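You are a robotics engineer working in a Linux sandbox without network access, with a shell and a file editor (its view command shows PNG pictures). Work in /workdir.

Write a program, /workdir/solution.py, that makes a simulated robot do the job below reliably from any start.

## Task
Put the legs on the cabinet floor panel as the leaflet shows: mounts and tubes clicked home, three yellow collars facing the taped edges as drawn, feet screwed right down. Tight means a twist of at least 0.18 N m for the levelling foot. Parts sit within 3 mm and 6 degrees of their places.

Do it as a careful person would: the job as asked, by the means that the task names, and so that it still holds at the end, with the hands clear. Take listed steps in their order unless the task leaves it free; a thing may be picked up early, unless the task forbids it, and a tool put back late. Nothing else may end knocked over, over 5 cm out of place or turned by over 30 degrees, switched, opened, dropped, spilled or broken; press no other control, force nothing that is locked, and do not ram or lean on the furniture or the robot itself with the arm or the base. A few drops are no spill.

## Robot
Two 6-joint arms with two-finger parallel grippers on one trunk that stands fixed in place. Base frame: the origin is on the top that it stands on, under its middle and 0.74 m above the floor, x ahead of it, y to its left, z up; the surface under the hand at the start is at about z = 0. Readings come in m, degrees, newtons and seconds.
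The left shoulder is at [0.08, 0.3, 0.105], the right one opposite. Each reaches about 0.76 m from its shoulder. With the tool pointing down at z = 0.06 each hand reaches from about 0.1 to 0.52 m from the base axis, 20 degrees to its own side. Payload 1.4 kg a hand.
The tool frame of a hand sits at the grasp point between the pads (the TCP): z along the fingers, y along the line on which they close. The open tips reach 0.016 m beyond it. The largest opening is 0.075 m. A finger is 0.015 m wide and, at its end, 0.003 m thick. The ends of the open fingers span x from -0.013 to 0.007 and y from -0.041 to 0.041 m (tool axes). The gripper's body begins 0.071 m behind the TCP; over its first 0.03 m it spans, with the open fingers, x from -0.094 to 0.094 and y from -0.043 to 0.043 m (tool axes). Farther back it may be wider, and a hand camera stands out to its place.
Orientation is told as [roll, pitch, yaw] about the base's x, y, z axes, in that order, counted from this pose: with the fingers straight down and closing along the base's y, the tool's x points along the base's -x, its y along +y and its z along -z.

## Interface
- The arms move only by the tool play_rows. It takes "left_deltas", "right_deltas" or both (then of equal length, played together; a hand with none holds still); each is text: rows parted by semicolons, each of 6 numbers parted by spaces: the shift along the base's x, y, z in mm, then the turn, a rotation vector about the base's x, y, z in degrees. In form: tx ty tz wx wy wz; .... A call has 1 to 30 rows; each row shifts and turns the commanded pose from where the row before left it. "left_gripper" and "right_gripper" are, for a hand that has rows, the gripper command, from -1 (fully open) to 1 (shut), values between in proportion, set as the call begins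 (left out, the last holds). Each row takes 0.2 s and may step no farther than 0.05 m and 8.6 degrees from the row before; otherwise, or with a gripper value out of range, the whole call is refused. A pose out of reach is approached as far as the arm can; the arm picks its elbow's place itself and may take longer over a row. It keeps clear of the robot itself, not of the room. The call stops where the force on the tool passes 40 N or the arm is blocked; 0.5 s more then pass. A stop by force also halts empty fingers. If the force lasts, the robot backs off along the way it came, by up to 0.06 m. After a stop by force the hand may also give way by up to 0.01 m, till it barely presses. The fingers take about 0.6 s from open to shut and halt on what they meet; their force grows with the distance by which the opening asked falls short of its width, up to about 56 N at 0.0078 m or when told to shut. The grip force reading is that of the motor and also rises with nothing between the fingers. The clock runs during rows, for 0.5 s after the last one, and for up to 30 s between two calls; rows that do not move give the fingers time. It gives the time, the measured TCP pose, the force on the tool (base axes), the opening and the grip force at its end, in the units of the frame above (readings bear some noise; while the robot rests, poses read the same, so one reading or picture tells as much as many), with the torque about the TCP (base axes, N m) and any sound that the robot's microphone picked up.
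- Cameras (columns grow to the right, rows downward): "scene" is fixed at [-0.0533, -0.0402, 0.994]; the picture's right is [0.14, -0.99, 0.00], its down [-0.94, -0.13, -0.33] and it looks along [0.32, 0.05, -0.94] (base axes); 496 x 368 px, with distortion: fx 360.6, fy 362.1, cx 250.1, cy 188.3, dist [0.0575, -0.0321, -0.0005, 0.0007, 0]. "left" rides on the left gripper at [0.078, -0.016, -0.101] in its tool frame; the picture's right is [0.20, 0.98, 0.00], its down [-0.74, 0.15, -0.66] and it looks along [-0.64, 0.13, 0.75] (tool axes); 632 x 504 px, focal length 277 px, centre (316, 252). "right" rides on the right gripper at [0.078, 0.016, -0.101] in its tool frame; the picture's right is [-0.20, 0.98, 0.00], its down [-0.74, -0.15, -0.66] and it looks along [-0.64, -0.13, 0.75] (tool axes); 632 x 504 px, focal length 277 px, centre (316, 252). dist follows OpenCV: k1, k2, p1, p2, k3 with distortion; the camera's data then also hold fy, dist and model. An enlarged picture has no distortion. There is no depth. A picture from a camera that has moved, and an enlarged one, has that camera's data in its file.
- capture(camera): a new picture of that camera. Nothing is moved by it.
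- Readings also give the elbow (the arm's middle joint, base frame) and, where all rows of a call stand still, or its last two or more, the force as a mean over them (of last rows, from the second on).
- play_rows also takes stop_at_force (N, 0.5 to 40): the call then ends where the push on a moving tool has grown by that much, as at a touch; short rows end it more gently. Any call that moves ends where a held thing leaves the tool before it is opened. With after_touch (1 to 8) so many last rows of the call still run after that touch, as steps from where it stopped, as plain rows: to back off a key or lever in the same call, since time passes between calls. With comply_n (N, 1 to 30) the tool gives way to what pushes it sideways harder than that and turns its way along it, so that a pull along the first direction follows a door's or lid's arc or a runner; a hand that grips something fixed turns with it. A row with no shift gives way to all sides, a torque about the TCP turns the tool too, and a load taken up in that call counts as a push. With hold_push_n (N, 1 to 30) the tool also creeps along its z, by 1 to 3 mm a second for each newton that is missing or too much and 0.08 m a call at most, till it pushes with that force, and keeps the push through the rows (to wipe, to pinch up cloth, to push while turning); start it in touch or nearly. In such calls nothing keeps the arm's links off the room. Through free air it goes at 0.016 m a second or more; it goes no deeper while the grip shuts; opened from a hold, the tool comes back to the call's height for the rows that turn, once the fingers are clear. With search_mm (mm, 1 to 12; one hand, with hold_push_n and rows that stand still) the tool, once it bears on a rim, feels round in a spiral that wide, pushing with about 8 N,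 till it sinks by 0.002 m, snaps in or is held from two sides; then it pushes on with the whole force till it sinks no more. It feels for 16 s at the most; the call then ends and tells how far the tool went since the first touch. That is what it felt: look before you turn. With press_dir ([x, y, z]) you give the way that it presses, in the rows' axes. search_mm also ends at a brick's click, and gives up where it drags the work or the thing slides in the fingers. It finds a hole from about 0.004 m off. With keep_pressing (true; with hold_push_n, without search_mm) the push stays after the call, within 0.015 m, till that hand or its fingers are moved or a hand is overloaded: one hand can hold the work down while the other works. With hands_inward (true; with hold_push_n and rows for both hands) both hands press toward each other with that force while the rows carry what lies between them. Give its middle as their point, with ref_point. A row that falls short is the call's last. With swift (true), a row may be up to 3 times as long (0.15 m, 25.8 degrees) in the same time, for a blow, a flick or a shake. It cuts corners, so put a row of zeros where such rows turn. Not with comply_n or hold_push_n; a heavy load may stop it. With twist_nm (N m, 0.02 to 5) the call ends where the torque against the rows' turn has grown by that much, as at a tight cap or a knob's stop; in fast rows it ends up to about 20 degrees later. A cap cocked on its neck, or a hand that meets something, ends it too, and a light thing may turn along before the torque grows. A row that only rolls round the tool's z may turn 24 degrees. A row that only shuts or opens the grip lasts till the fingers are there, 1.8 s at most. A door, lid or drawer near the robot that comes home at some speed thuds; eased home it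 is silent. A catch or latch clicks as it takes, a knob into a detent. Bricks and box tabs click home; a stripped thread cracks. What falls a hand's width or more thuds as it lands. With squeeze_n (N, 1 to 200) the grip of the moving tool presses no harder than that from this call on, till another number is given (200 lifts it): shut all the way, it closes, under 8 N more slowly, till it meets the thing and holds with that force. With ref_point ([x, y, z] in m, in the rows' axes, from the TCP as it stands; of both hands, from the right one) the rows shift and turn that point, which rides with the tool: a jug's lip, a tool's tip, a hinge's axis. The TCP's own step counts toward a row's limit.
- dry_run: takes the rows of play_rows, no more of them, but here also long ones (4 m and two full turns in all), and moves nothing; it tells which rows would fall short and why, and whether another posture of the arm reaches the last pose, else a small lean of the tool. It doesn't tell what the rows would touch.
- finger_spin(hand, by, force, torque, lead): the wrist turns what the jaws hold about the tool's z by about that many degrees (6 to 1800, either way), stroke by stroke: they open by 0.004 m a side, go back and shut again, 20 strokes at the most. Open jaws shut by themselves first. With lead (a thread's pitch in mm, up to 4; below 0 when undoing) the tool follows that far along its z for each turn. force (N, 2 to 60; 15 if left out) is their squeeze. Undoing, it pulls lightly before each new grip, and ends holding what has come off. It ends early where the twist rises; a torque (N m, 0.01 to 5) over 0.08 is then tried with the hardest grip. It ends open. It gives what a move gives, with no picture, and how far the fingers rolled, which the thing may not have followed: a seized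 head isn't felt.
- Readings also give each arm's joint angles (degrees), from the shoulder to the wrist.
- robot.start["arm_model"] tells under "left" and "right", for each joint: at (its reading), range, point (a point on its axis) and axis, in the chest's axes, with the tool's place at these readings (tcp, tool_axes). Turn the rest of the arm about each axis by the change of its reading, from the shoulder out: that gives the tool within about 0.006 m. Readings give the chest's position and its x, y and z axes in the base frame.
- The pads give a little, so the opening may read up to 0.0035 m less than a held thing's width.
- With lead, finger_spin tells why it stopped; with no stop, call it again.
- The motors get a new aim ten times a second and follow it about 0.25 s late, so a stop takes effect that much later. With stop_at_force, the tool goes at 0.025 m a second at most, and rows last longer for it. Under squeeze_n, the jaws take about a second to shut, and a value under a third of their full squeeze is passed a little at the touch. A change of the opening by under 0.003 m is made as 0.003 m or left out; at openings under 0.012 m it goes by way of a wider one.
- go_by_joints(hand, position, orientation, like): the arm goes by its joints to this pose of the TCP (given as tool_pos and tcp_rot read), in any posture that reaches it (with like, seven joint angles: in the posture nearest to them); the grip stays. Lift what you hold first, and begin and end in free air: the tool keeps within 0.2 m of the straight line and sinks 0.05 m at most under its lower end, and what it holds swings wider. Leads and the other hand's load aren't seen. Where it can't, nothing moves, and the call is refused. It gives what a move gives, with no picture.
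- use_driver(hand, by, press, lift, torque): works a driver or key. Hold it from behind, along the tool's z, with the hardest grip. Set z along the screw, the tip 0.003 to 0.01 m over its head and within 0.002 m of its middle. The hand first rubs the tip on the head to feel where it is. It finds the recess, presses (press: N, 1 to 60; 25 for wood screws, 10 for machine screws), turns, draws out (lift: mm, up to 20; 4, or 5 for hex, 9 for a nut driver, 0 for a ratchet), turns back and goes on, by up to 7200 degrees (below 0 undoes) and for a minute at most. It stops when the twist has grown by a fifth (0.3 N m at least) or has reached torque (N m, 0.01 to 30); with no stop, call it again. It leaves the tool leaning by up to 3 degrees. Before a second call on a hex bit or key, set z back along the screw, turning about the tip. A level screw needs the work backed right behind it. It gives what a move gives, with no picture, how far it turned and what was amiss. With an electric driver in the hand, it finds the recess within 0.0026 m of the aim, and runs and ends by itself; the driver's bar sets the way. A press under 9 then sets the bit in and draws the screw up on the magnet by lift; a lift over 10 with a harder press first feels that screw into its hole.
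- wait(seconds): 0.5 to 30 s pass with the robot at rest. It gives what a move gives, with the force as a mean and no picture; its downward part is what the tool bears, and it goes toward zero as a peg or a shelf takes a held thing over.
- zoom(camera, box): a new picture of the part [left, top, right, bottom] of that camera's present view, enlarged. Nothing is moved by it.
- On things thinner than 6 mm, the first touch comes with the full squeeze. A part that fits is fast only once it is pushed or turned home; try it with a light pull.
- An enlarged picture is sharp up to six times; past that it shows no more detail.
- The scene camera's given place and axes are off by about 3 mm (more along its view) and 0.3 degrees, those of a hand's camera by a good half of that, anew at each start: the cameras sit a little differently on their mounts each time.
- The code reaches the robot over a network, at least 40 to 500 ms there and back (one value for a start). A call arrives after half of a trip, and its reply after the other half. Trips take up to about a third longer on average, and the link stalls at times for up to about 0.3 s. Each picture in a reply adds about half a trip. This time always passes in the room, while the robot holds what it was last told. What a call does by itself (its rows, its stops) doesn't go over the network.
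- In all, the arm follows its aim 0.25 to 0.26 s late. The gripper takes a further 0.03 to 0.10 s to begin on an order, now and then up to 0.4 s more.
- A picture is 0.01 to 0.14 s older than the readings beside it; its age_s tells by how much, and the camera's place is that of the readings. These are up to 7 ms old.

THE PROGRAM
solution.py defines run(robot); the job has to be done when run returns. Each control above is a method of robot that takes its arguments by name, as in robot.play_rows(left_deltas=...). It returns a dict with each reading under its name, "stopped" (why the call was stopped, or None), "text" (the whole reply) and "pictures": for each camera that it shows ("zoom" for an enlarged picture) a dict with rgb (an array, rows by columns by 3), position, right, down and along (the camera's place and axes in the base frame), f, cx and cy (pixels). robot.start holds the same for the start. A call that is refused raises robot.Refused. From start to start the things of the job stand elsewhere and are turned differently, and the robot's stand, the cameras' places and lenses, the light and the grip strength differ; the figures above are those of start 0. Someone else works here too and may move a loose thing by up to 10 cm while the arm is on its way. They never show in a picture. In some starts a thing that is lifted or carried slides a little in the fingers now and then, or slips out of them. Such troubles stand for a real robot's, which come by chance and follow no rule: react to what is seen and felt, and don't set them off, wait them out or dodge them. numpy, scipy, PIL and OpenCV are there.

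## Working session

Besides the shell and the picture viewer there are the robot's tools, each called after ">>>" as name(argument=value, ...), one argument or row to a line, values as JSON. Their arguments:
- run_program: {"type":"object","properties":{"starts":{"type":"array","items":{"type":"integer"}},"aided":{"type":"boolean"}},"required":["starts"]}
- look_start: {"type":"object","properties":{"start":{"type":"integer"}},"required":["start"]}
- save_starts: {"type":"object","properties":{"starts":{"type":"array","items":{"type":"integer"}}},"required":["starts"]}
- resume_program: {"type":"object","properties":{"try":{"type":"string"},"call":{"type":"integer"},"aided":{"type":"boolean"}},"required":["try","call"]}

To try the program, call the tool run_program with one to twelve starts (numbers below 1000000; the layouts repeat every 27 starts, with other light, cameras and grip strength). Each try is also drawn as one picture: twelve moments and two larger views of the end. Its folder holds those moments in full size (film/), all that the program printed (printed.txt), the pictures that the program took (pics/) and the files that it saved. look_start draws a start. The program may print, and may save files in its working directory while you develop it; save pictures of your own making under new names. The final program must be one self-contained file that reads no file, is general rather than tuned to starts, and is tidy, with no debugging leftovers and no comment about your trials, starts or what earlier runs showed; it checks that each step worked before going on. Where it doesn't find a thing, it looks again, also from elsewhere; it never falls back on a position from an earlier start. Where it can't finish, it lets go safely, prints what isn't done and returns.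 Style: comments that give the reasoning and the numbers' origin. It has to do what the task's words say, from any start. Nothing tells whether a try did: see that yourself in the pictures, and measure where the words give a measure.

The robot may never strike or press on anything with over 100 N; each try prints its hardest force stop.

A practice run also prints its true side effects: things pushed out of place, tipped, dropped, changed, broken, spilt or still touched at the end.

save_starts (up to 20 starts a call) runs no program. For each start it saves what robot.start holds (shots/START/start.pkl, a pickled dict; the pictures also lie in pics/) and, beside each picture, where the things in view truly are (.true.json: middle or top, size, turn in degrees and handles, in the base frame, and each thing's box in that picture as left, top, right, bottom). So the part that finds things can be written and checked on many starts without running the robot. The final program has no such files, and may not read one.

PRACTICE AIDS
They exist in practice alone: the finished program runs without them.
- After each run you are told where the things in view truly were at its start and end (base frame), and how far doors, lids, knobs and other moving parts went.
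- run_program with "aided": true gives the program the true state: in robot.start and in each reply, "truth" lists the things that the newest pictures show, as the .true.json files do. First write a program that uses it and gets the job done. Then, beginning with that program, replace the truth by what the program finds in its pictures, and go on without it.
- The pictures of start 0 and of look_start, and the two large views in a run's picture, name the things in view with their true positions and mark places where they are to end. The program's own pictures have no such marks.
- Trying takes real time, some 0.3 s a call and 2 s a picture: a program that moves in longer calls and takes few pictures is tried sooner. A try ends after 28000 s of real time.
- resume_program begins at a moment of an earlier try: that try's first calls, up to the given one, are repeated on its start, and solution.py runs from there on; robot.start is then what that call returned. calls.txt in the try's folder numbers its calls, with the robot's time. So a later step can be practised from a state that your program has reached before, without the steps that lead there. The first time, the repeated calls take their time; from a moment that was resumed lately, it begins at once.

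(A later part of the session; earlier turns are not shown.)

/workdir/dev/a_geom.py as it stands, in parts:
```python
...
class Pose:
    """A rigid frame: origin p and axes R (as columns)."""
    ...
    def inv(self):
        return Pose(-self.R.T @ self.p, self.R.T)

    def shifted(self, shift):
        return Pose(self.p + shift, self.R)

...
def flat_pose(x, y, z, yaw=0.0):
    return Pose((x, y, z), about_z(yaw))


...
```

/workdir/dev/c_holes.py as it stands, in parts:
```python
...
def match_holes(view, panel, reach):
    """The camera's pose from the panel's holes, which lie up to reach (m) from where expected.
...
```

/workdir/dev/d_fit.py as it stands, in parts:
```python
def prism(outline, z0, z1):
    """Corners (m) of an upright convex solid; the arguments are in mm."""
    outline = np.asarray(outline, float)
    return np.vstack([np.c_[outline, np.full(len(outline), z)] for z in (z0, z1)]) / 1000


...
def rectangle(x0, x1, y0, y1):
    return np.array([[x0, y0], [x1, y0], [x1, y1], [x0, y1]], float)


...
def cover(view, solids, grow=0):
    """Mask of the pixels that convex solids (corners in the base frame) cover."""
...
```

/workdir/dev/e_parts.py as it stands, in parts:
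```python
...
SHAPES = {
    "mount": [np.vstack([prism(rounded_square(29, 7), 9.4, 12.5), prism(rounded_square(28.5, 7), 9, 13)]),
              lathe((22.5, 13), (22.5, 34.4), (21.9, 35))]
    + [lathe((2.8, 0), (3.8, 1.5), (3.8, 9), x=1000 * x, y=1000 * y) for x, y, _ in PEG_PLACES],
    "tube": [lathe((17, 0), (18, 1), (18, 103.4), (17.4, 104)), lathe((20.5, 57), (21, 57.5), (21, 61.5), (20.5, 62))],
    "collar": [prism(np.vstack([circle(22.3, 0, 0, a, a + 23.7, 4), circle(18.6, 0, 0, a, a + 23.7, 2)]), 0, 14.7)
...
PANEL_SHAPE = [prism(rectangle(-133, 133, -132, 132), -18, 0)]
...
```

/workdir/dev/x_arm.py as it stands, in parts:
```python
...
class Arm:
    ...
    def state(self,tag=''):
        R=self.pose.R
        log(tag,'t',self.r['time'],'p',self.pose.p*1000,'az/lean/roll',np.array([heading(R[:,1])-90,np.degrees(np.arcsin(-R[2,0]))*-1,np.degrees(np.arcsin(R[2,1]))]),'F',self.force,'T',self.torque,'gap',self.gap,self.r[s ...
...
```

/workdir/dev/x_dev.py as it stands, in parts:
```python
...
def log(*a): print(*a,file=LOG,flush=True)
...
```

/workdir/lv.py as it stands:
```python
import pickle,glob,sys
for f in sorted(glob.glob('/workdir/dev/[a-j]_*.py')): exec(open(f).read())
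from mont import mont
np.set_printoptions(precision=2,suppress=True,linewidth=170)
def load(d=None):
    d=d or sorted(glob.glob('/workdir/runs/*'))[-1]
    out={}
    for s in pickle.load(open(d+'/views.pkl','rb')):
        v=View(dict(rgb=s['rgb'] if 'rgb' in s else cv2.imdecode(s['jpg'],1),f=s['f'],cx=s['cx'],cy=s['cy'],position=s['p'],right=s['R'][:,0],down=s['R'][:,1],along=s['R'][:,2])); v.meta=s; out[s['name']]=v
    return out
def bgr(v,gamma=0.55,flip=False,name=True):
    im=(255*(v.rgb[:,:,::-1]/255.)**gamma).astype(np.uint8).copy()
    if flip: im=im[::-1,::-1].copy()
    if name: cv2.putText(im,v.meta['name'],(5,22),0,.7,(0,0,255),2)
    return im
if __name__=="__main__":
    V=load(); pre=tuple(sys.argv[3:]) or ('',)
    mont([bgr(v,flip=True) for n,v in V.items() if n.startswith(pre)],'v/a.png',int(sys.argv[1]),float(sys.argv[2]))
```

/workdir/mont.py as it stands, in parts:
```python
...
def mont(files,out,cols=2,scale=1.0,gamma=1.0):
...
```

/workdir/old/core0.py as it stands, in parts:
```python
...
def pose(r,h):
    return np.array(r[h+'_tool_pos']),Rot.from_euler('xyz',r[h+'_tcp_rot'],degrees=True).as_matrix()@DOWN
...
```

```bash
cd /workdir && cat dev/x_arm.py; cat mont.py; ls runs/017_start1; ls shots | head -30; ls start0 start0/pics
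```

```text
import pickle
LOG=open('log.txt','w')
np.set_printoptions(precision=2,suppress=True,linewidth=170)
def log(*a): print(*a,file=LOG,flush=True)
SAVED=[]
def save(name,view,**k):
    SAVED.append(dict(name=name,rgb=view.rgb,f=view.f,cx=view.centre[0],cy=view.centre[1],p=view.pose.p,R=view.pose.R,**k))
def dump(): pickle.dump(SAVED,open('views.pkl','wb'))
class Arm:
    def __init__(self,robot,side,model=None):
        self.robot,self.side=robot,side
        self.kin=Kinematics(model or robot.start['arm_model'][side],np.array(robot.start['chest position']))
        self.direction=np.zeros(6); self.q=None; self.note(robot.start); self.shots=[]
    def note(self,r):
        self.r=r
        q=np.radians(r[self.side+'_joint angles'])[JOINTS]
        if self.q is not None: self.direction=np.clip(self.direction+(q-self.q)/np.radians(0.15),-1,1)
        self.q=q
        self.read=Pose(r[self.side+'_tool_pos'],Rotation.from_euler('xyz',r[self.side+'_tcp_rot'],degrees=True).as_matrix()@TOOL_DOWN)
        self.fix=self.kin.correction(q,self.direction); self.pose=self.fix*self.read
        self.force=np.array(r[self.side+'_contact_force']); self.torque=np.array(r[self.side+'_ft_torque']); self.gap=r[self.side+'_finger_gap']
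        for k in r:
            if k=='stopped' and r[k] or not(k.startswith(('left_','right_','chest')) or k in('stopped','text','time','pictures','truth','truth0','arm_model') or 'joints allow' in k or 'times; it' in k or 'stopped in row' in k): log('   !',k,':',r[k])
        return r
    def play(self,rows,grip=None,**k):
        for i in range(0,len(rows),30):
            a={self.side+'_deltas':';'.join(' '.join('%.3f'%v for v in r) for r in rows[i:i+30])}
            if grip is not None: a[self.side+'_gripper']=grip
            self.note(self.robot.play_rows(**a,**k))
            if self.r['stopped']: break
        return self.r
    def rows(self,reads):
        out=[];a=self.read
        for b in reads:
            t=a.twist_to(b); n=int(max(np.ceil(norm(t[:3])/.045),np.ceil(norm(t[3:])/.14),1)); out+=[np.r_[1000*t[:3],np.degrees(t[3:])]/n]*n; a=b
        return out
    def goj(self,pose,**k):
        q1=self.kin.solve(pose); assert self.kin.margin(q1)>0,(pose.p,np.degrees(q1))
        q0=self.kin.inverse(self.read); t=self.pose.twist_to(pose)
        n=int(np.ceil(max(norm(t[:3])/.025,np.degrees(np.abs(q1-q0)).max()/5,np.degrees(norm(t[3:]))/6,1)))
        return self.play(self.rows([self.kin.forward(q0+(q1-q0)*i/n)[0] for i in range(1,n+1)])+[np.zeros(6)],**k)
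    def go(self,pose,step=0.015,**k):
        t=self.pose.twist_to(pose); n=int(np.ceil(max(norm(t[:3])/step,np.degrees(norm(t[3:]))/6,1)))
        reads=[];q=self.q
        for i in range(1,n+1):
            P=self.pose.nudged(t*i/n); q=self.kin.solve(P); reads.append(self.kin.correction(q,self.direction).inv()*P)
        return self.play(self.rows(reads)+[np.zeros(6)],**k)
    def settle(self,pose,tol=0.0008,n=5):
        for i in range(n):
            t=self.pose.twist_to(pose)
            if norm(t[:3])<tol and norm(t[3:])<0.008: break
            self.go(pose)
        t=self.pose.twist_to(pose); log('   settle',i,t*([1000]*3+[57]*3))
    def look(self,box=None):
        p=self.robot.capture(camera=self.side)['pictures'][self.side] if box is None else self.robot.zoom(camera=self.side,box=[int(b) for b in box])['pictures']['zoom']
        return View(p,lambda g:self.fix*g*self.kin.camera_seat())
    def state(self,tag=''):
        R=self.pose.R
        log(tag,'t',self.r['time'],'p',self.pose.p*1000,'az/lean/roll',np.array([heading(R[:,1])-90,np.degrees(np.arcsin(-R[2,0]))*-1,np.degrees(np.arcsin(R[2,1]))]),'F',self.force,'T',self.torque,'gap',self.gap,self.r[self.side+'_gripper_force'])
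    def azimuth(self,p): return heading(np.asarray(p)-self.kin.base)
    def calibrate(self,panel):
        b=self.kin.base; az0=self.azimuth(panel.p); u=about_z(az0)[:,0]; w=about_z(az0)[:,1]
        for back,side,z,daz,lean in [(.06,0,.2,0,16),(.08,.06,.17,-35,10),(.02,.09,.19,-55,25),(.0,0,.22,0,25),(.03,-.09,.19,55,25),(.08,-.06,.17,35,10),(.1,0,.15,0,5),(.05,0,.15,0,30)]:
            p=panel.p-u*back+w*side; p[2]=z
            for extra in range(0,40,3):
                P=tool_pose(p,az0+daz,lean+extra)
                if self.kin.margin(self.kin.solve(P))>4: break
            self.goj(P); v=self.look(); m=match_holes(v,panel,0.05)
            if m: self.shots.append((self.q,self.direction,v.given,*m))
            if len(self.shots) in(1,) and m: self.kin.calibrate(self.shots); self.note(self.r)
        log('cal',self.side,self.kin.calibrate(self.shots),self.kin.errors[22:25]*1000); self.note(self.r)
    def park(self):
        s=1 if self.side=='left' else -1
        self.goj(tool_pose((.27,s*.36,.24),s*15,20))
def truth(robot,name): return [t for t in robot.start['truth'] if name in t['name']]
def true_panel(robot):
    T=truth(robot,'panel')[0]; return flat_pose(*T['centre'][:2],.018,T['yaw']+90)
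def setup(robot):
    panel=true_panel(robot); L,R=Arm(robot,'left'),Arm(robot,'right')
    for a in (L,R):
        a.go(tool_pose(a.pose.p+[-.03,0,.06],0,15)); a.park()
    for a in (L,R):
        a.calibrate(panel); a.park()
    return panel,L,R
def zoom_at(a,point,size):
    v=a.look(); u=v.project(point); d=(np.array(point)-v.pose.p)@v.pose.R[:,2]; hw=size/2*v.f/d
    b=np.r_[u-[hw*1.254,hw],u+[hw*1.254,hw]]; b=np.clip(b,0,[632,504,632,504])
    return v,a.look(b)
def G(gap): return 1-gap/0.0375
def reachable(a,p,az,lean,m=3):
    for e in range(0,60,2):
        P=tool_pose(p,az,lean+e)
        if a.kin.margin(a.kin.solve(P))>m: return P
def over(a,P,az,lean,z=.17):
    a.goj(reachable(a,(P.p[0],P.p[1],z),az,lean))
def pick(a,p,az,lean,gap,up=.05,z=.17,squeeze=200):
    P=tool_pose(p,az,lean); over(a,P,az,lean,z); a.goj(P.raised(up),grip=G(gap)); a.settle(P.raised(.02),.0015); a.go(P,step=.008); a.settle(P,.001)
    a.state('at'); a.play([np.zeros(6)],grip=1,squeeze_n=squeeze); a.state('shut'); held=a.pose
    a.go(P.raised(up)); a.state('up'); return held
def scene_zoom(robot,point,size):
    s=robot.start['pictures']['scene']; v=View(s); u=v.project(point); hw=size/2*v.f/((np.array(point)-v.pose.p)@v.pose.R[:,2]); hw=max(hw,31)
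    b=np.clip(np.r_[u-[hw*1.35,hw],u+[hw*1.35,hw]],0,[496,368,496,368])
    return View(robot.zoom(camera='scene',box=[int(x) for x in b])['pictures']['zoom'])
def tr(a,name):
    for t in a.r.get('truth',[]):
        if name in t['name']: log('      ',t['name'],t['centre'],t['yaw'],t['tilt'])
def draw(view,solids,P,col=(255,0,0)):
    pts,n=outline(view,solids,P,.002)
    for u in view.project(P(pts)): cv2.circle(view.rgb,(int(u[0]*8),int(u[1]*8)),8,col,-1,cv2.LINE_AA,3)
def in_hand(a,kind,rel,name):
    v=a.look([160,70,475,322]); P0=a.pose*rel
    fr=freedom_about(P0,a.pose,(2,.8,2),(.7,3,.1)); fr[5]=np.r_[0,0,0,P0.R[:,2]*np.radians(3)]
    P,sh=fit_outline([v],SHAPES[kind],P0,COLOURS[kind],fr,[[a.pose(s) for s in hand_solids(a.gap+.001)]],sweep=(0,2,4))
    t=P0.twist_to(P); log('   in hand',kind,round(sh,2),t[:3]@a.pose.R*1000,np.degrees(t[3:]@a.pose.R))
    v.rgb=v.rgb.copy(); draw(v,SHAPES[kind],P); save(name,v,tool=(a.pose.p,a.pose.R),part=(P.p,P.R),gap=a.gap)
    return a.pose.inv()*P
def unload(a):
    for i in range(12):
        f=a.force[2]
        if f<3: break
        a.play([[0,0,min(20,max(2,f*.7)),0,0,0]])
    a.state('unloaded')
Z=np.zeros(6)
KP=np.array([80,80,80,10,10,10.])
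def wind_to(a,q,old,new,n=3,**k):
    P=[a.kin.forward(q+old+(new-old)*i/n)[0] for i in range(n+1)]
    T=[x.twist_to(y) for x,y in zip(P,P[1:])]
    return a.play([np.r_[1000*t[:3],np.degrees(t[3:])] for t in T]+[Z],**k)
def press(a,point,z,forces=(8,14,20,24,28,32,35)):
    q=a.kin.inverse(a.read); f=np.array([0,0,-1.]); unit=a.kin.jacobian(q).T@np.r_[f,np.cross(point-a.pose.p,f)]/KP
    w=np.zeros(6); heard=False
    for F in forces:
        wind_to(a,q,w,unit*F); w=unit*F; a.state(f'press {F} z {z()}')
        if a.r['stopped']: return
        if 'heard' in a.r: break
    wind_to(a,q,w,0*w,6); a.state(f'unloaded z {z()}')
def hop(a,goal,rel,entry,depth,n=8):
    """goal: part's final pose; entry: height over goal at which it meets the rim"""
    z=lambda:round(1000*((a.pose*rel).p[2]-goal.p[2]),1)
    P=goal*rel.inv()
    for i in range(n):
        a.settle(P.raised(entry+.003),.001,3); e=((a.pose*rel).p-goal.p)[:2]*1000
        a.play([[0,0,-2.5,0,0,0]]*4+[Z]); e2=((a.pose*rel).p-goal.p)[:2]*1000
        a.state(f'hop {e} {e2} z {z()}')
        if z()<1000*entry-3: break
        a.play([[0,0,5,0,0,0]]*2+[Z])
    for i in range(8):
        if a.force[2]>3: break
        a.play([[0,0,-3,0,0,0]]*2+[Z]); a.state(f'  sink z {z()}')
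    return z
def fetch(a,kind,part,az,lean,gz,gap,goal,az2,lean2,above,tag,panel,squeeze=200):
    H={'mount':.12,'tube':.23,'collar':.2,'foot':.2}[kind]
    held=pick(a,part.p+[0,0,gz],az,lean,gap,up=.11 if kind=='tube' else .06,z=.19,squeeze=squeeze); rel=held.inv()*part
    a.goj(reachable(a,a.pose.p*[1,1,0]+[0,0,H],az,lean))
    a.goj(reachable(a,panel.p*[1,1,0]+[0,0,H],az2,lean))
    rel=in_hand(a,kind,rel,'hand'+tag)
    P=goal*rel.inv()
    a.goj(reachable(a,P.p*[1,1,0]+[0,0,H],az2,lean)); a.goj(P.raised(above+.015))
    return rel
def leave(a,gap,tag):
    a.play([Z],grip=G(gap)); a.state('open'); R=a.pose.R; az=heading(R[:,1])-90
    a.go(a.pose.shifted(-.02*R[:,2])); a.goj(reachable(a,a.pose.p*[1,1,0]+[0,0,max(.17,a.pose.p[2]+.05)],az,np.degrees(np.arcsin(-R[2,0]))*1)); save('after'+tag,a.look())
def savestate(robot,L,R):
    pickle.dump(dict(model=robot.start['arm_model'],L=L.kin.errors,R=R.kin.errors,truth=robot.start['truth']),open('state.pkl','wb'))
def resume(robot,d):
    S=pickle.load(open(f'/workdir/runs/{d}/state.pkl','rb')); robot.start['truth0']=robot.start.get('truth'); robot.start['truth']=S['truth']
    robot.start.setdefault('chest position',[0,0,.105])
    L,R=[Arm(robot,s,S['model'][s]) for s in ('left','right')]
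    for a,k in ((L,'L'),(R,'R')): a.kin.errors=S[k]; a.note(robot.start)
    return true_panel(robot),L,R
def orbit(a,c,deg,dz=0,step=8,**k):
    n=int(np.ceil(abs(deg)/step)); P=[a.pose.turned_about(c,about_z(deg*i/n)).raised(dz*i/n) for i in range(1,n+1)]
    return a.play(a.rows([a.kin.forward(a.kin.solve(p))[0].shifted(a.read.p-a.kin.forward(a.kin.solve(a.pose))[0].p) for p in P])+[Z],**k)
def legtruth(robot,c):
    r=robot.wait(seconds=.5); log('     ',[(t['name'][-5:],t['centre'],t['yaw'],t['tilt']) for t in r['truth'] if norm(np.array(t['centre'][:2])-c[:2])<.02])
import sys,numpy as np,cv2
def mont(files,out,cols=2,scale=1.0,gamma=1.0):
    ims=[cv2.imread(f) if isinstance(f,str) else f for f in files]
    ims=[cv2.resize(i,None,fx=scale,fy=scale,interpolation=cv2.INTER_CUBIC if scale>1 else cv2.INTER_AREA) for i in ims]
    if gamma!=1: ims=[(255*(i/255.)**gamma).astype(np.uint8) for i in ims]
    h=max(i.shape[0] for i in ims);w=max(i.shape[1] for i in ims)
    rows=(len(ims)+cols-1)//cols
    M=np.zeros((rows*h,cols*w,3),np.uint8)
    for k,i in enumerate(ims):
        M[k//cols*h:k//cols*h+i.shape[0],k%cols*w:k%cols*w+i.shape[1]]=i
    cv2.imwrite(out,M)
if __name__=="__main__":
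    mont(sys.argv[5:],sys.argv[1],int(sys.argv[2]),float(sys.argv[3]),float(sys.argv[4]))
calls.txt
film
film.png
log.txt
pics
printed.txt
solution.py
state.pkl
views.pkl
0
1
10
11
12
13
14
15
16
17
18
19
2
3
4
5
6
7
8
9
start0:
pics

start0/pics:
000_left.json
000_left.png
000_right.json
000_right.png
000_scene.json
000_scene.png
```

View /workdir/start0/pics/000_scene.png

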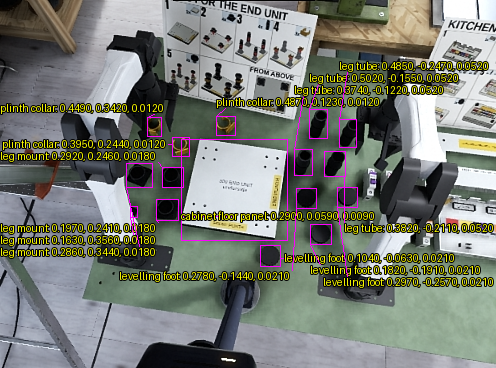

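```bash
cd /workdir && cat > t.py <<'EOF'
from lv import *
V=load('runs/017_start1')
mont([bgr(v,flip=n.startswith(('cal','fan'))) for n,v in V.items() if n.startswith(('scene','fan'))],'v/a.png',4,0.62)
S=pickle.load(open('runs/017_start1/state.pkl','rb'))
for t in S['truth']: print(t)
print({n:v.rgb.shape for n,v in V.items() if n.startswith('scene')})
EOF
python3 t.py | cut -c1-260
```

```text
{'name': 'cabinet floor panel', 'centre': [0.345, 0.148, 0.009], 'size': [0.264, 0.266, 0.018], 'yaw': -87.0, 'tilt': 0, 'foot_top_z': [0.0, 0.018]}
{'name': 'plinth collar', 'centre': [0.406, 0.336, 0.012], 'size': [0.042, 0.048, 0.024], 'yaw': -71.0, 'tilt': 0, 'foot_top_z': [0.0, 0.024]}
{'name': 'plinth collar', 'centre': [0.404, 0.423, 0.012], 'size': [0.042, 0.048, 0.024], 'yaw': -111.0, 'tilt': 0, 'foot_top_z': [0.0, 0.024]}
{'name': 'plinth collar', 'centre': [0.478, 0.378, 0.012], 'size': [0.042, 0.048, 0.024], 'yaw': -4.0, 'tilt': 0, 'foot_top_z': [0.0, 0.024]}
{'name': 'leg mount', 'centre': [0.157, 0.302, 0.018], 'size': [0.058, 0.058, 0.035], 'yaw': -100.0, 'tilt': 0, 'foot_top_z': [0.0, 0.035]}
{'name': 'leg tube', 'centre': [0.388, -0.037, 0.052], 'size': [0.042, 0.042, 0.104], 'yaw': -99.0, 'tilt': 0, 'foot_top_z': [0.0, 0.104]}
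{'name': 'levelling foot', 'centre': [0.144, 0.007, 0.021], 'size': [0.054, 0.054, 0.041], 'yaw': -105.0, 'tilt': 0, 'foot_top_z': [0.0, 0.041]}
{'name': 'leg mount', 'centre': [0.151, 0.44, 0.018], 'size': [0.058, 0.058, 0.035], 'yaw': -114.0, 'tilt': 0, 'foot_top_z': [0.0, 0.035]}
{'name': 'leg tube', 'centre': [0.389, -0.166, 0.052], 'size': [0.042, 0.042, 0.104], 'yaw': -85.0, 'tilt': 0, 'foot_top_z': [0.0, 0.104]}
{'name': 'levelling foot', 'centre': [0.123, -0.114, 0.021], 'size': [0.054, 0.054, 0.041], 'yaw': -95.0, 'tilt': 0, 'foot_top_z': [0.0, 0.041]}
{'name': 'leg mount', 'centre': [0.271, 0.346, 0.018], 'size': [0.058, 0.058, 0.035], 'yaw': -59.0, 'tilt': 0, 'foot_top_z': [0.0, 0.035]}
{'name': 'leg tube', 'centre': [0.451, -0.032, 0.052], 'size': [0.042, 0.042, 0.104], 'yaw': -96.0, 'tilt': 0, 'foot_top_z': [0.0, 0.104]}
{'name': 'levelling foot', 'centre': [0.299, -0.044, 0.021], 'size': [0.054, 0.054, 0.041], 'yaw': -104.0, 'tilt': 0, 'foot_top_z': [0.0, 0.041]}
{'name': 'leg mount', 'centre': [0.248, 0.456, 0.018], 'size': [0.058, 0.058, 0.035], 'yaw': -83.0, 'tilt': 0, 'foot_top_z': [0.0, 0.035]}
{'name': 'leg tube', 'centre': [0.591, -0.072, 0.052], 'size': [0.042, 0.042, 0.104], 'yaw': -56.0, 'tilt': 0, 'foot_top_z': [0.0, 0.104]}
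{'name': 'levelling foot', 'centre': [0.213, -0.079, 0.021], 'size': [0.054, 0.054, 0.041], 'yaw': -60.0, 'tilt': 0, 'foot_top_z': [0.0, 0.041]}
{'scene_panel': (369, 496, 3), 'scene_close': (369, 496, 3), 'scene_l': (369, 496, 3), 'scene_r': (369, 496, 3), 'scene_left': (369, 496, 3), 'scene_right': (369, 496, 3)}
```

View /workdir/v/a.png

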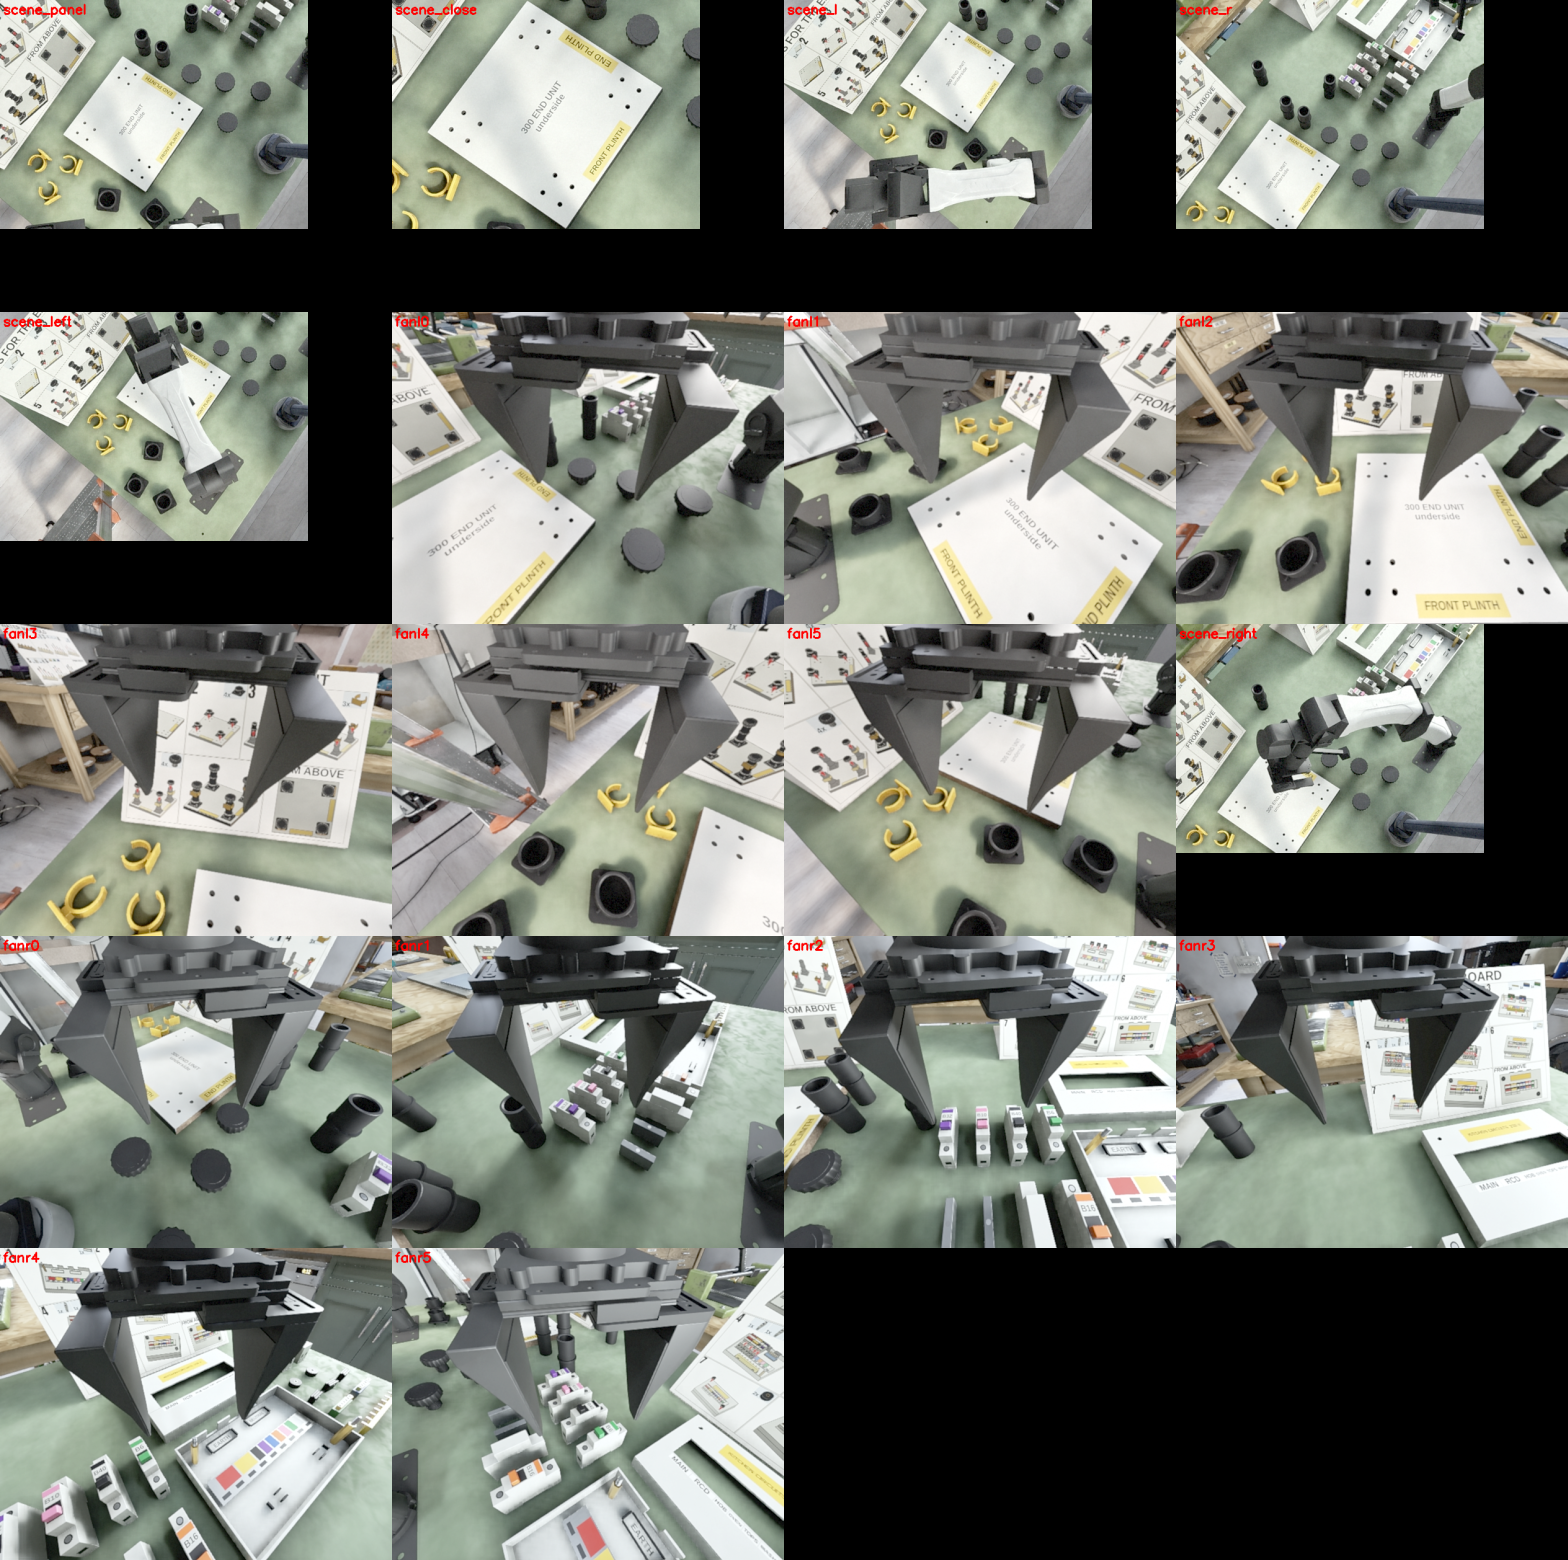

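```bash
cd /workdir && cat >> lv.py <<'EOF'
KINDS={'leg mount':'mount','leg tube':'tube','plinth collar':'collar','levelling foot':'foot'}
def truth_parts(truth,panel=None):
    T=[t for t in truth if 'panel' in t['name']][0]; tp=flat_pose(*T['centre'][:2],.018,T['yaw']+90)
    M=panel*tp.inv() if panel is not None else Pose(); out=[]
    for t in truth:
        if t['name'] in KINDS:
            k=KINDS[t['name']]; P=flat_pose(*t['centre'][:2],t['foot_top_z'][0],t['yaw']+90)
            if k=='collar': P=P.shifted(P.R[:,0]*.0067)
            out.append((k,M*P))
    return M*tp,out
def survey_data(d):
    V=load(d); S=pickle.load(open(d+'/state.pkl','rb')); panel=Pose(*S['panel'])
    c=V['scene_close']; fix=match_holes(c,panel,.02)[0]*c.pose.inv()
    for n,v in V.items():
        if n.startswith('scene'): v.pose=fix*v.pose
        v.blockers=v.meta['block']
    return V,S,panel
EOF
python3 - <<'EOF'
import re
s=open('/workdir/lv.py').read()
a=s.index('if __name__'); b=s.index("KINDS=")
open('/workdir/lv.py','w').write(s[:a]+s[b:]+s[a:b])
EOF
cat > t.py <<'EOF'
from lv import *
for d in sorted(glob.glob('runs/017*')):
    V,S,panel=survey_data(d); _,parts=truth_parts(S['truth'],panel)
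    for n in ('scene_l','scene_r','fanl2','fanl5','fanr0','calr1'):
        v=V[n]; L=np.log(cv2.GaussianBlur(v.rgb.astype(np.float32),(0,0),1.5)+6); g=L[...,1]-(L[...,0]+L[...,2])/2; y=L[...,0]-L[...,2]; b=L[...,1]
        blk=cover(v,v.blockers,3)>0
        er=lambda m,k=7:(cv2.erode(m,np.ones((k,k)))>0)&~blk
        black=er(cover(v,[P(s) for k,P in parts if k!='collar' for s in SHAPES[k]]))
        yel=er(cover(v,[P(s) for k,P in parts if k=='collar' for s in SHAPES[k]]),3)
        allp=cover(v,[P(s) for k,P in parts for s in SHAPES[k]]+[panel(PANEL_SHAPE[0])],6)>0
        mat=er(cover(v,[panel(prism(rectangle(-200,130,-260,330),-18,-18))]))&~allp
        wh=er(cover(v,[panel(prism(rectangle(-60,60,-60,60),0,0))]))
        f=lambda im,m,q=(3,50,97):np.percentile(im[m],q).round(2) if m.sum()>20 else None
        print(d[9:],n,'g mat',f(g,mat),'blk',f(g,black),'wh',f(g,wh,50),'| b mat',f(b,mat),'blk',f(b,black),'wh',f(b,wh,50),'| y',f(y,yel,(10,50)),f(y,mat,(50,97)))
EOF
python3 t.py
```

```text
start1 scene_l g mat [0.18 0.2  0.23] blk [-0.03  0.02  0.1 ] wh 0.03 | b mat [4.36 4.97 5.23] blk [2.08 3.54 4.02] wh 5.49 | y [0.76 0.97] [0.13 0.23]
start1 scene_r g mat [0.18 0.21 0.23] blk [-0.01  0.03  0.15] wh 0.03 | b mat [4.4  4.86 5.19] blk [2.06 3.52 4.02] wh 5.49 | y [0.78 0.98] [0.08 0.24]
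start1 fanl2 g mat [0.14 0.18 0.22] blk [-0.04  0.    0.08] wh 0.0 | b mat [3.87 5.   5.21] blk [1.95 2.89 4.11] wh 5.51 | y [0.95 1.18] [0.18 0.27]
start1 fanl5 g mat [0.14 0.17 0.2 ] blk [-0.04 -0.01  0.1 ] wh 0.0 | b mat [4.21 5.   5.16] blk [1.9  2.59 3.95] wh 5.43 | y [0.9 1.2] [0.17 0.26]
start1 fanr0 g mat [0.18 0.21 0.25] blk [-0.02  0.    0.1 ] wh 0.02 | b mat [3.94 4.53 5.11] blk [2.08 3.15 4.04] wh 5.41 | y [0.82 1.06] [0.01 0.08]
start1 calr1 g mat [0.17 0.2  0.24] blk [-0.02  0.01  0.11] wh 0.02 | b mat [3.87 4.72 5.1 ] blk [2.11 3.35 3.99] wh 5.41 | y [0.89 1.13] [0.04 0.13]
start12 scene_l g mat [0.13 0.18 0.2 ] blk [-0.06 -0.02  0.06] wh -0.0 | b mat [4.16 4.5  4.77] blk [1.96 2.47 3.64] wh 5.18 | y [1.02 1.35] [0.1  0.14]
start12 scene_r g mat [0.16 0.18 0.2 ] blk [-0.06 -0.02  0.05] wh -0.01 | b mat [4.21 4.52 4.76] blk [1.95 2.49 3.56] wh 5.18 | y [1.01 1.29] [0.1  0.14]
start12 fanl2 g mat [0.17 0.19 0.22] blk [-0.06 -0.01  0.08] wh -0.0 | b mat [3.74 4.51 4.73] blk [1.98 2.46 3.43] wh 5.37 | y [1.08 1.45] [0.17 0.25]
start12 fanl5 g mat [0.15 0.18 0.19] blk [-0.06 -0.02  0.04] wh -0.0 | b mat [4.19 4.57 4.87] blk [1.92 2.4  3.67] wh 5.35 | y [1.01 1.4 ] [0.17 0.22]
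start12 fanr0 g mat [0.17 0.19 0.22] blk [-0.06 -0.02  0.06] wh 0.01 | b mat [3.87 4.45 4.77] blk [2.08 2.87 3.81] wh 5.01 | y [0.94 1.38] [0.1  0.13]
start12 calr1 g mat [0.17 0.19 0.23] blk [-0.05 -0.01  0.06] wh 0.01 | b mat [3.72 4.36 4.76] blk [2.04 2.63 4.14] wh 5.03 | y [0.9  1.43] [0.09 0.14]
start19 scene_l g mat [0.18 0.2  0.22] blk [-0.04 -0.01  0.05] wh 0.01 | b mat [4.17 4.61 4.93] blk [1.97 2.93 3.62] wh 5.36 | y [0.84 1.08] [0.09 0.17]
start19 scene_r g mat [0.18 0.2  0.22] blk [-0.03  0.    0.06] wh 0.01 | b mat [4.1  4.61 4.94] blk [1.97 3.02 3.63] wh 5.36 | y [0.81 1.05] [0.09 0.17]
start19 fanl2 g mat [0.18 0.19 0.22] blk [-0.05 -0.01  0.15] wh 0.0 | b mat [3.92 4.48 4.71] blk [1.94 2.77 3.88] wh 5.45 | y [0.92 1.31] [0.15 0.24]
start19 fanl5 g mat [0.14 0.18 0.2 ] blk [-0.04 -0.01  0.1 ] wh -0.0 | b mat [4.05 4.67 4.99] blk [1.91 2.52 3.96] wh 5.44 | y [0.83 1.16] [0.14 0.21]
start19 fanr0 g mat [0.18 0.2  0.23] blk [-0.02  0.    0.08] wh 0.02 | b mat [3.96 4.62 4.98] blk [2.1  3.2  4.11] wh 5.36 | y [0.89 1.27] [0.09 0.16]
start19 calr1 g mat [0.17 0.21 0.24] blk [-0.02 -0.    0.09] wh 0.02 | b mat [3.82 4.57 4.85] blk [2.09 3.11 4.28] wh 5.3 | y [1.02 1.47] [0.09 0.16]
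start2 scene_l g mat [0.18 0.2  0.22] blk [-0.01  0.01  0.12] wh 0.02 | b mat [4.23 4.67 4.94] blk [2.   3.1  3.98] wh 5.29 | y [0.88 1.11] [0.07 0.16]
start2 scene_r g mat [0.18 0.2  0.22] blk [-0.02  0.01  0.12] wh 0.02 | b mat [4.17 4.62 4.95] blk [2.   3.04 3.98] wh 5.29 | y [0.89 1.11] [0.07 0.15]
start2 fanl2 g mat [0.16 0.2  0.23] blk [-0.04  0.    0.07] wh 0.0 | b mat [4.05 4.53 4.9 ] blk [1.92 2.52 3.54] wh 5.25 | y [1.  1.4] [0.13 0.28]
start2 fanl5 g mat [0.16 0.19 0.21] blk [-0.04 -0.    0.1 ] wh 0.0 | b mat [3.99 4.49 4.86] blk [1.88 2.34 3.58] wh 5.2 | y [0.93 1.27] [0.11 0.17]
start2 fanr0 g mat [0.17 0.19 0.23] blk [-0.07 -0.02  0.08] wh 0.01 | b mat [3.76 4.51 4.97] blk [2.1  3.14 3.86] wh 5.2 | y [1.   1.38] [0.11 0.2 ]
start2 calr1 g mat [0.17 0.19 0.24] blk [-0.06 -0.01  0.11] wh 0.01 | b mat [3.7  4.59 4.99] blk [2.1  3.22 4.2 ] wh 5.18 | y None [0.12 0.21]
start4 scene_l g mat [0.15 0.17 0.22] blk [-0.07 -0.03  0.02] wh -0.01 | b mat [3.87 4.59 4.9 ] blk [1.95 2.76 3.68] wh 5.34 | y [0.9  1.14] [0.13 0.21]
start4 scene_r g mat [0.15 0.17 0.22] blk [-0.07 -0.03  0.02] wh -0.01 | b mat [3.88 4.59 4.91] blk [1.98 2.94 3.67] wh 5.34 | y [0.88 1.11] [0.13 0.21]
start4 fanl2 g mat [0.17 0.18 0.21] blk [-0.07 -0.03  0.06] wh -0.0 | b mat [3.7  4.35 4.58] blk [1.9  2.49 3.62] wh 5.33 | y [1.02 1.3 ] [0.09 0.16]
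start4 fanl5 g mat [0.14 0.17 0.19] blk [-0.06 -0.02  0.05] wh -0.0 | b mat [4.11 4.53 4.71] blk [1.91 2.33 3.95] wh 5.35 | y [0.9  1.16] [0.08 0.14]
start4 fanr0 g mat [0.15 0.17 0.21] blk [-0.06 -0.04  0.05] wh -0.01 | b mat [3.65 4.38 4.73] blk [2.   3.   3.76] wh 5.16 | y [0.97 1.3 ] [0.09 0.15]
start4 calr1 g mat [0.14 0.17 0.22] blk [-0.06 -0.04  0.06] wh -0.01 | b mat [3.57 4.32 4.73] blk [2.05 2.86 4.16] wh 5.26 | y [1.1  1.44] [0.09 0.19]
start7 scene_l g mat [0.19 0.21 0.25] blk [-0.05  0.01  0.08] wh 0.02 | b mat [3.79 4.38 4.97] blk [1.96 2.49 3.18] wh 5.02 | y [0.91 1.05] [0.2 0.4]
start7 scene_r g mat [0.19 0.21 0.24] blk [-0.05  0.01  0.08] wh 0.01 | b mat [3.88 4.43 5.  ] blk [1.96 2.56 3.22] wh 5.06 | y [0.87 1.06] [0.2  0.39]
start7 fanl2 g mat [0.16 0.2  0.27] blk [-0.11 -0.02  0.07] wh -0.01 | b mat [2.68 3.75 4.46] blk [1.88 2.1  3.25] wh 4.49 | y [1.07 1.28] [0.49 0.6 ]
start7 fanl5 g mat [0.14 0.18 0.25] blk [-0.1  -0.02  0.07] wh -0.01 | b mat [2.83 4.19 4.45] blk [1.89 2.14 3.22] wh 4.66 | y [1.15 1.33] [0.49 0.58]
start7 fanr0 g mat [0.2  0.23 0.27] blk [-0.03  0.02  0.11] wh 0.03 | b mat [3.87 4.32 4.81] blk [2.23 3.03 3.54] wh 5.04 | y [0.82 1.21] [0.22 0.33]
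start7 calr1 g mat [0.19 0.22 0.27] blk [-0.04  0.02  0.1 ] wh 0.03 | b mat [3.74 4.3  4.95] blk [2.04 2.77 3.53] wh 4.98 | y None [0.27 0.36]
```

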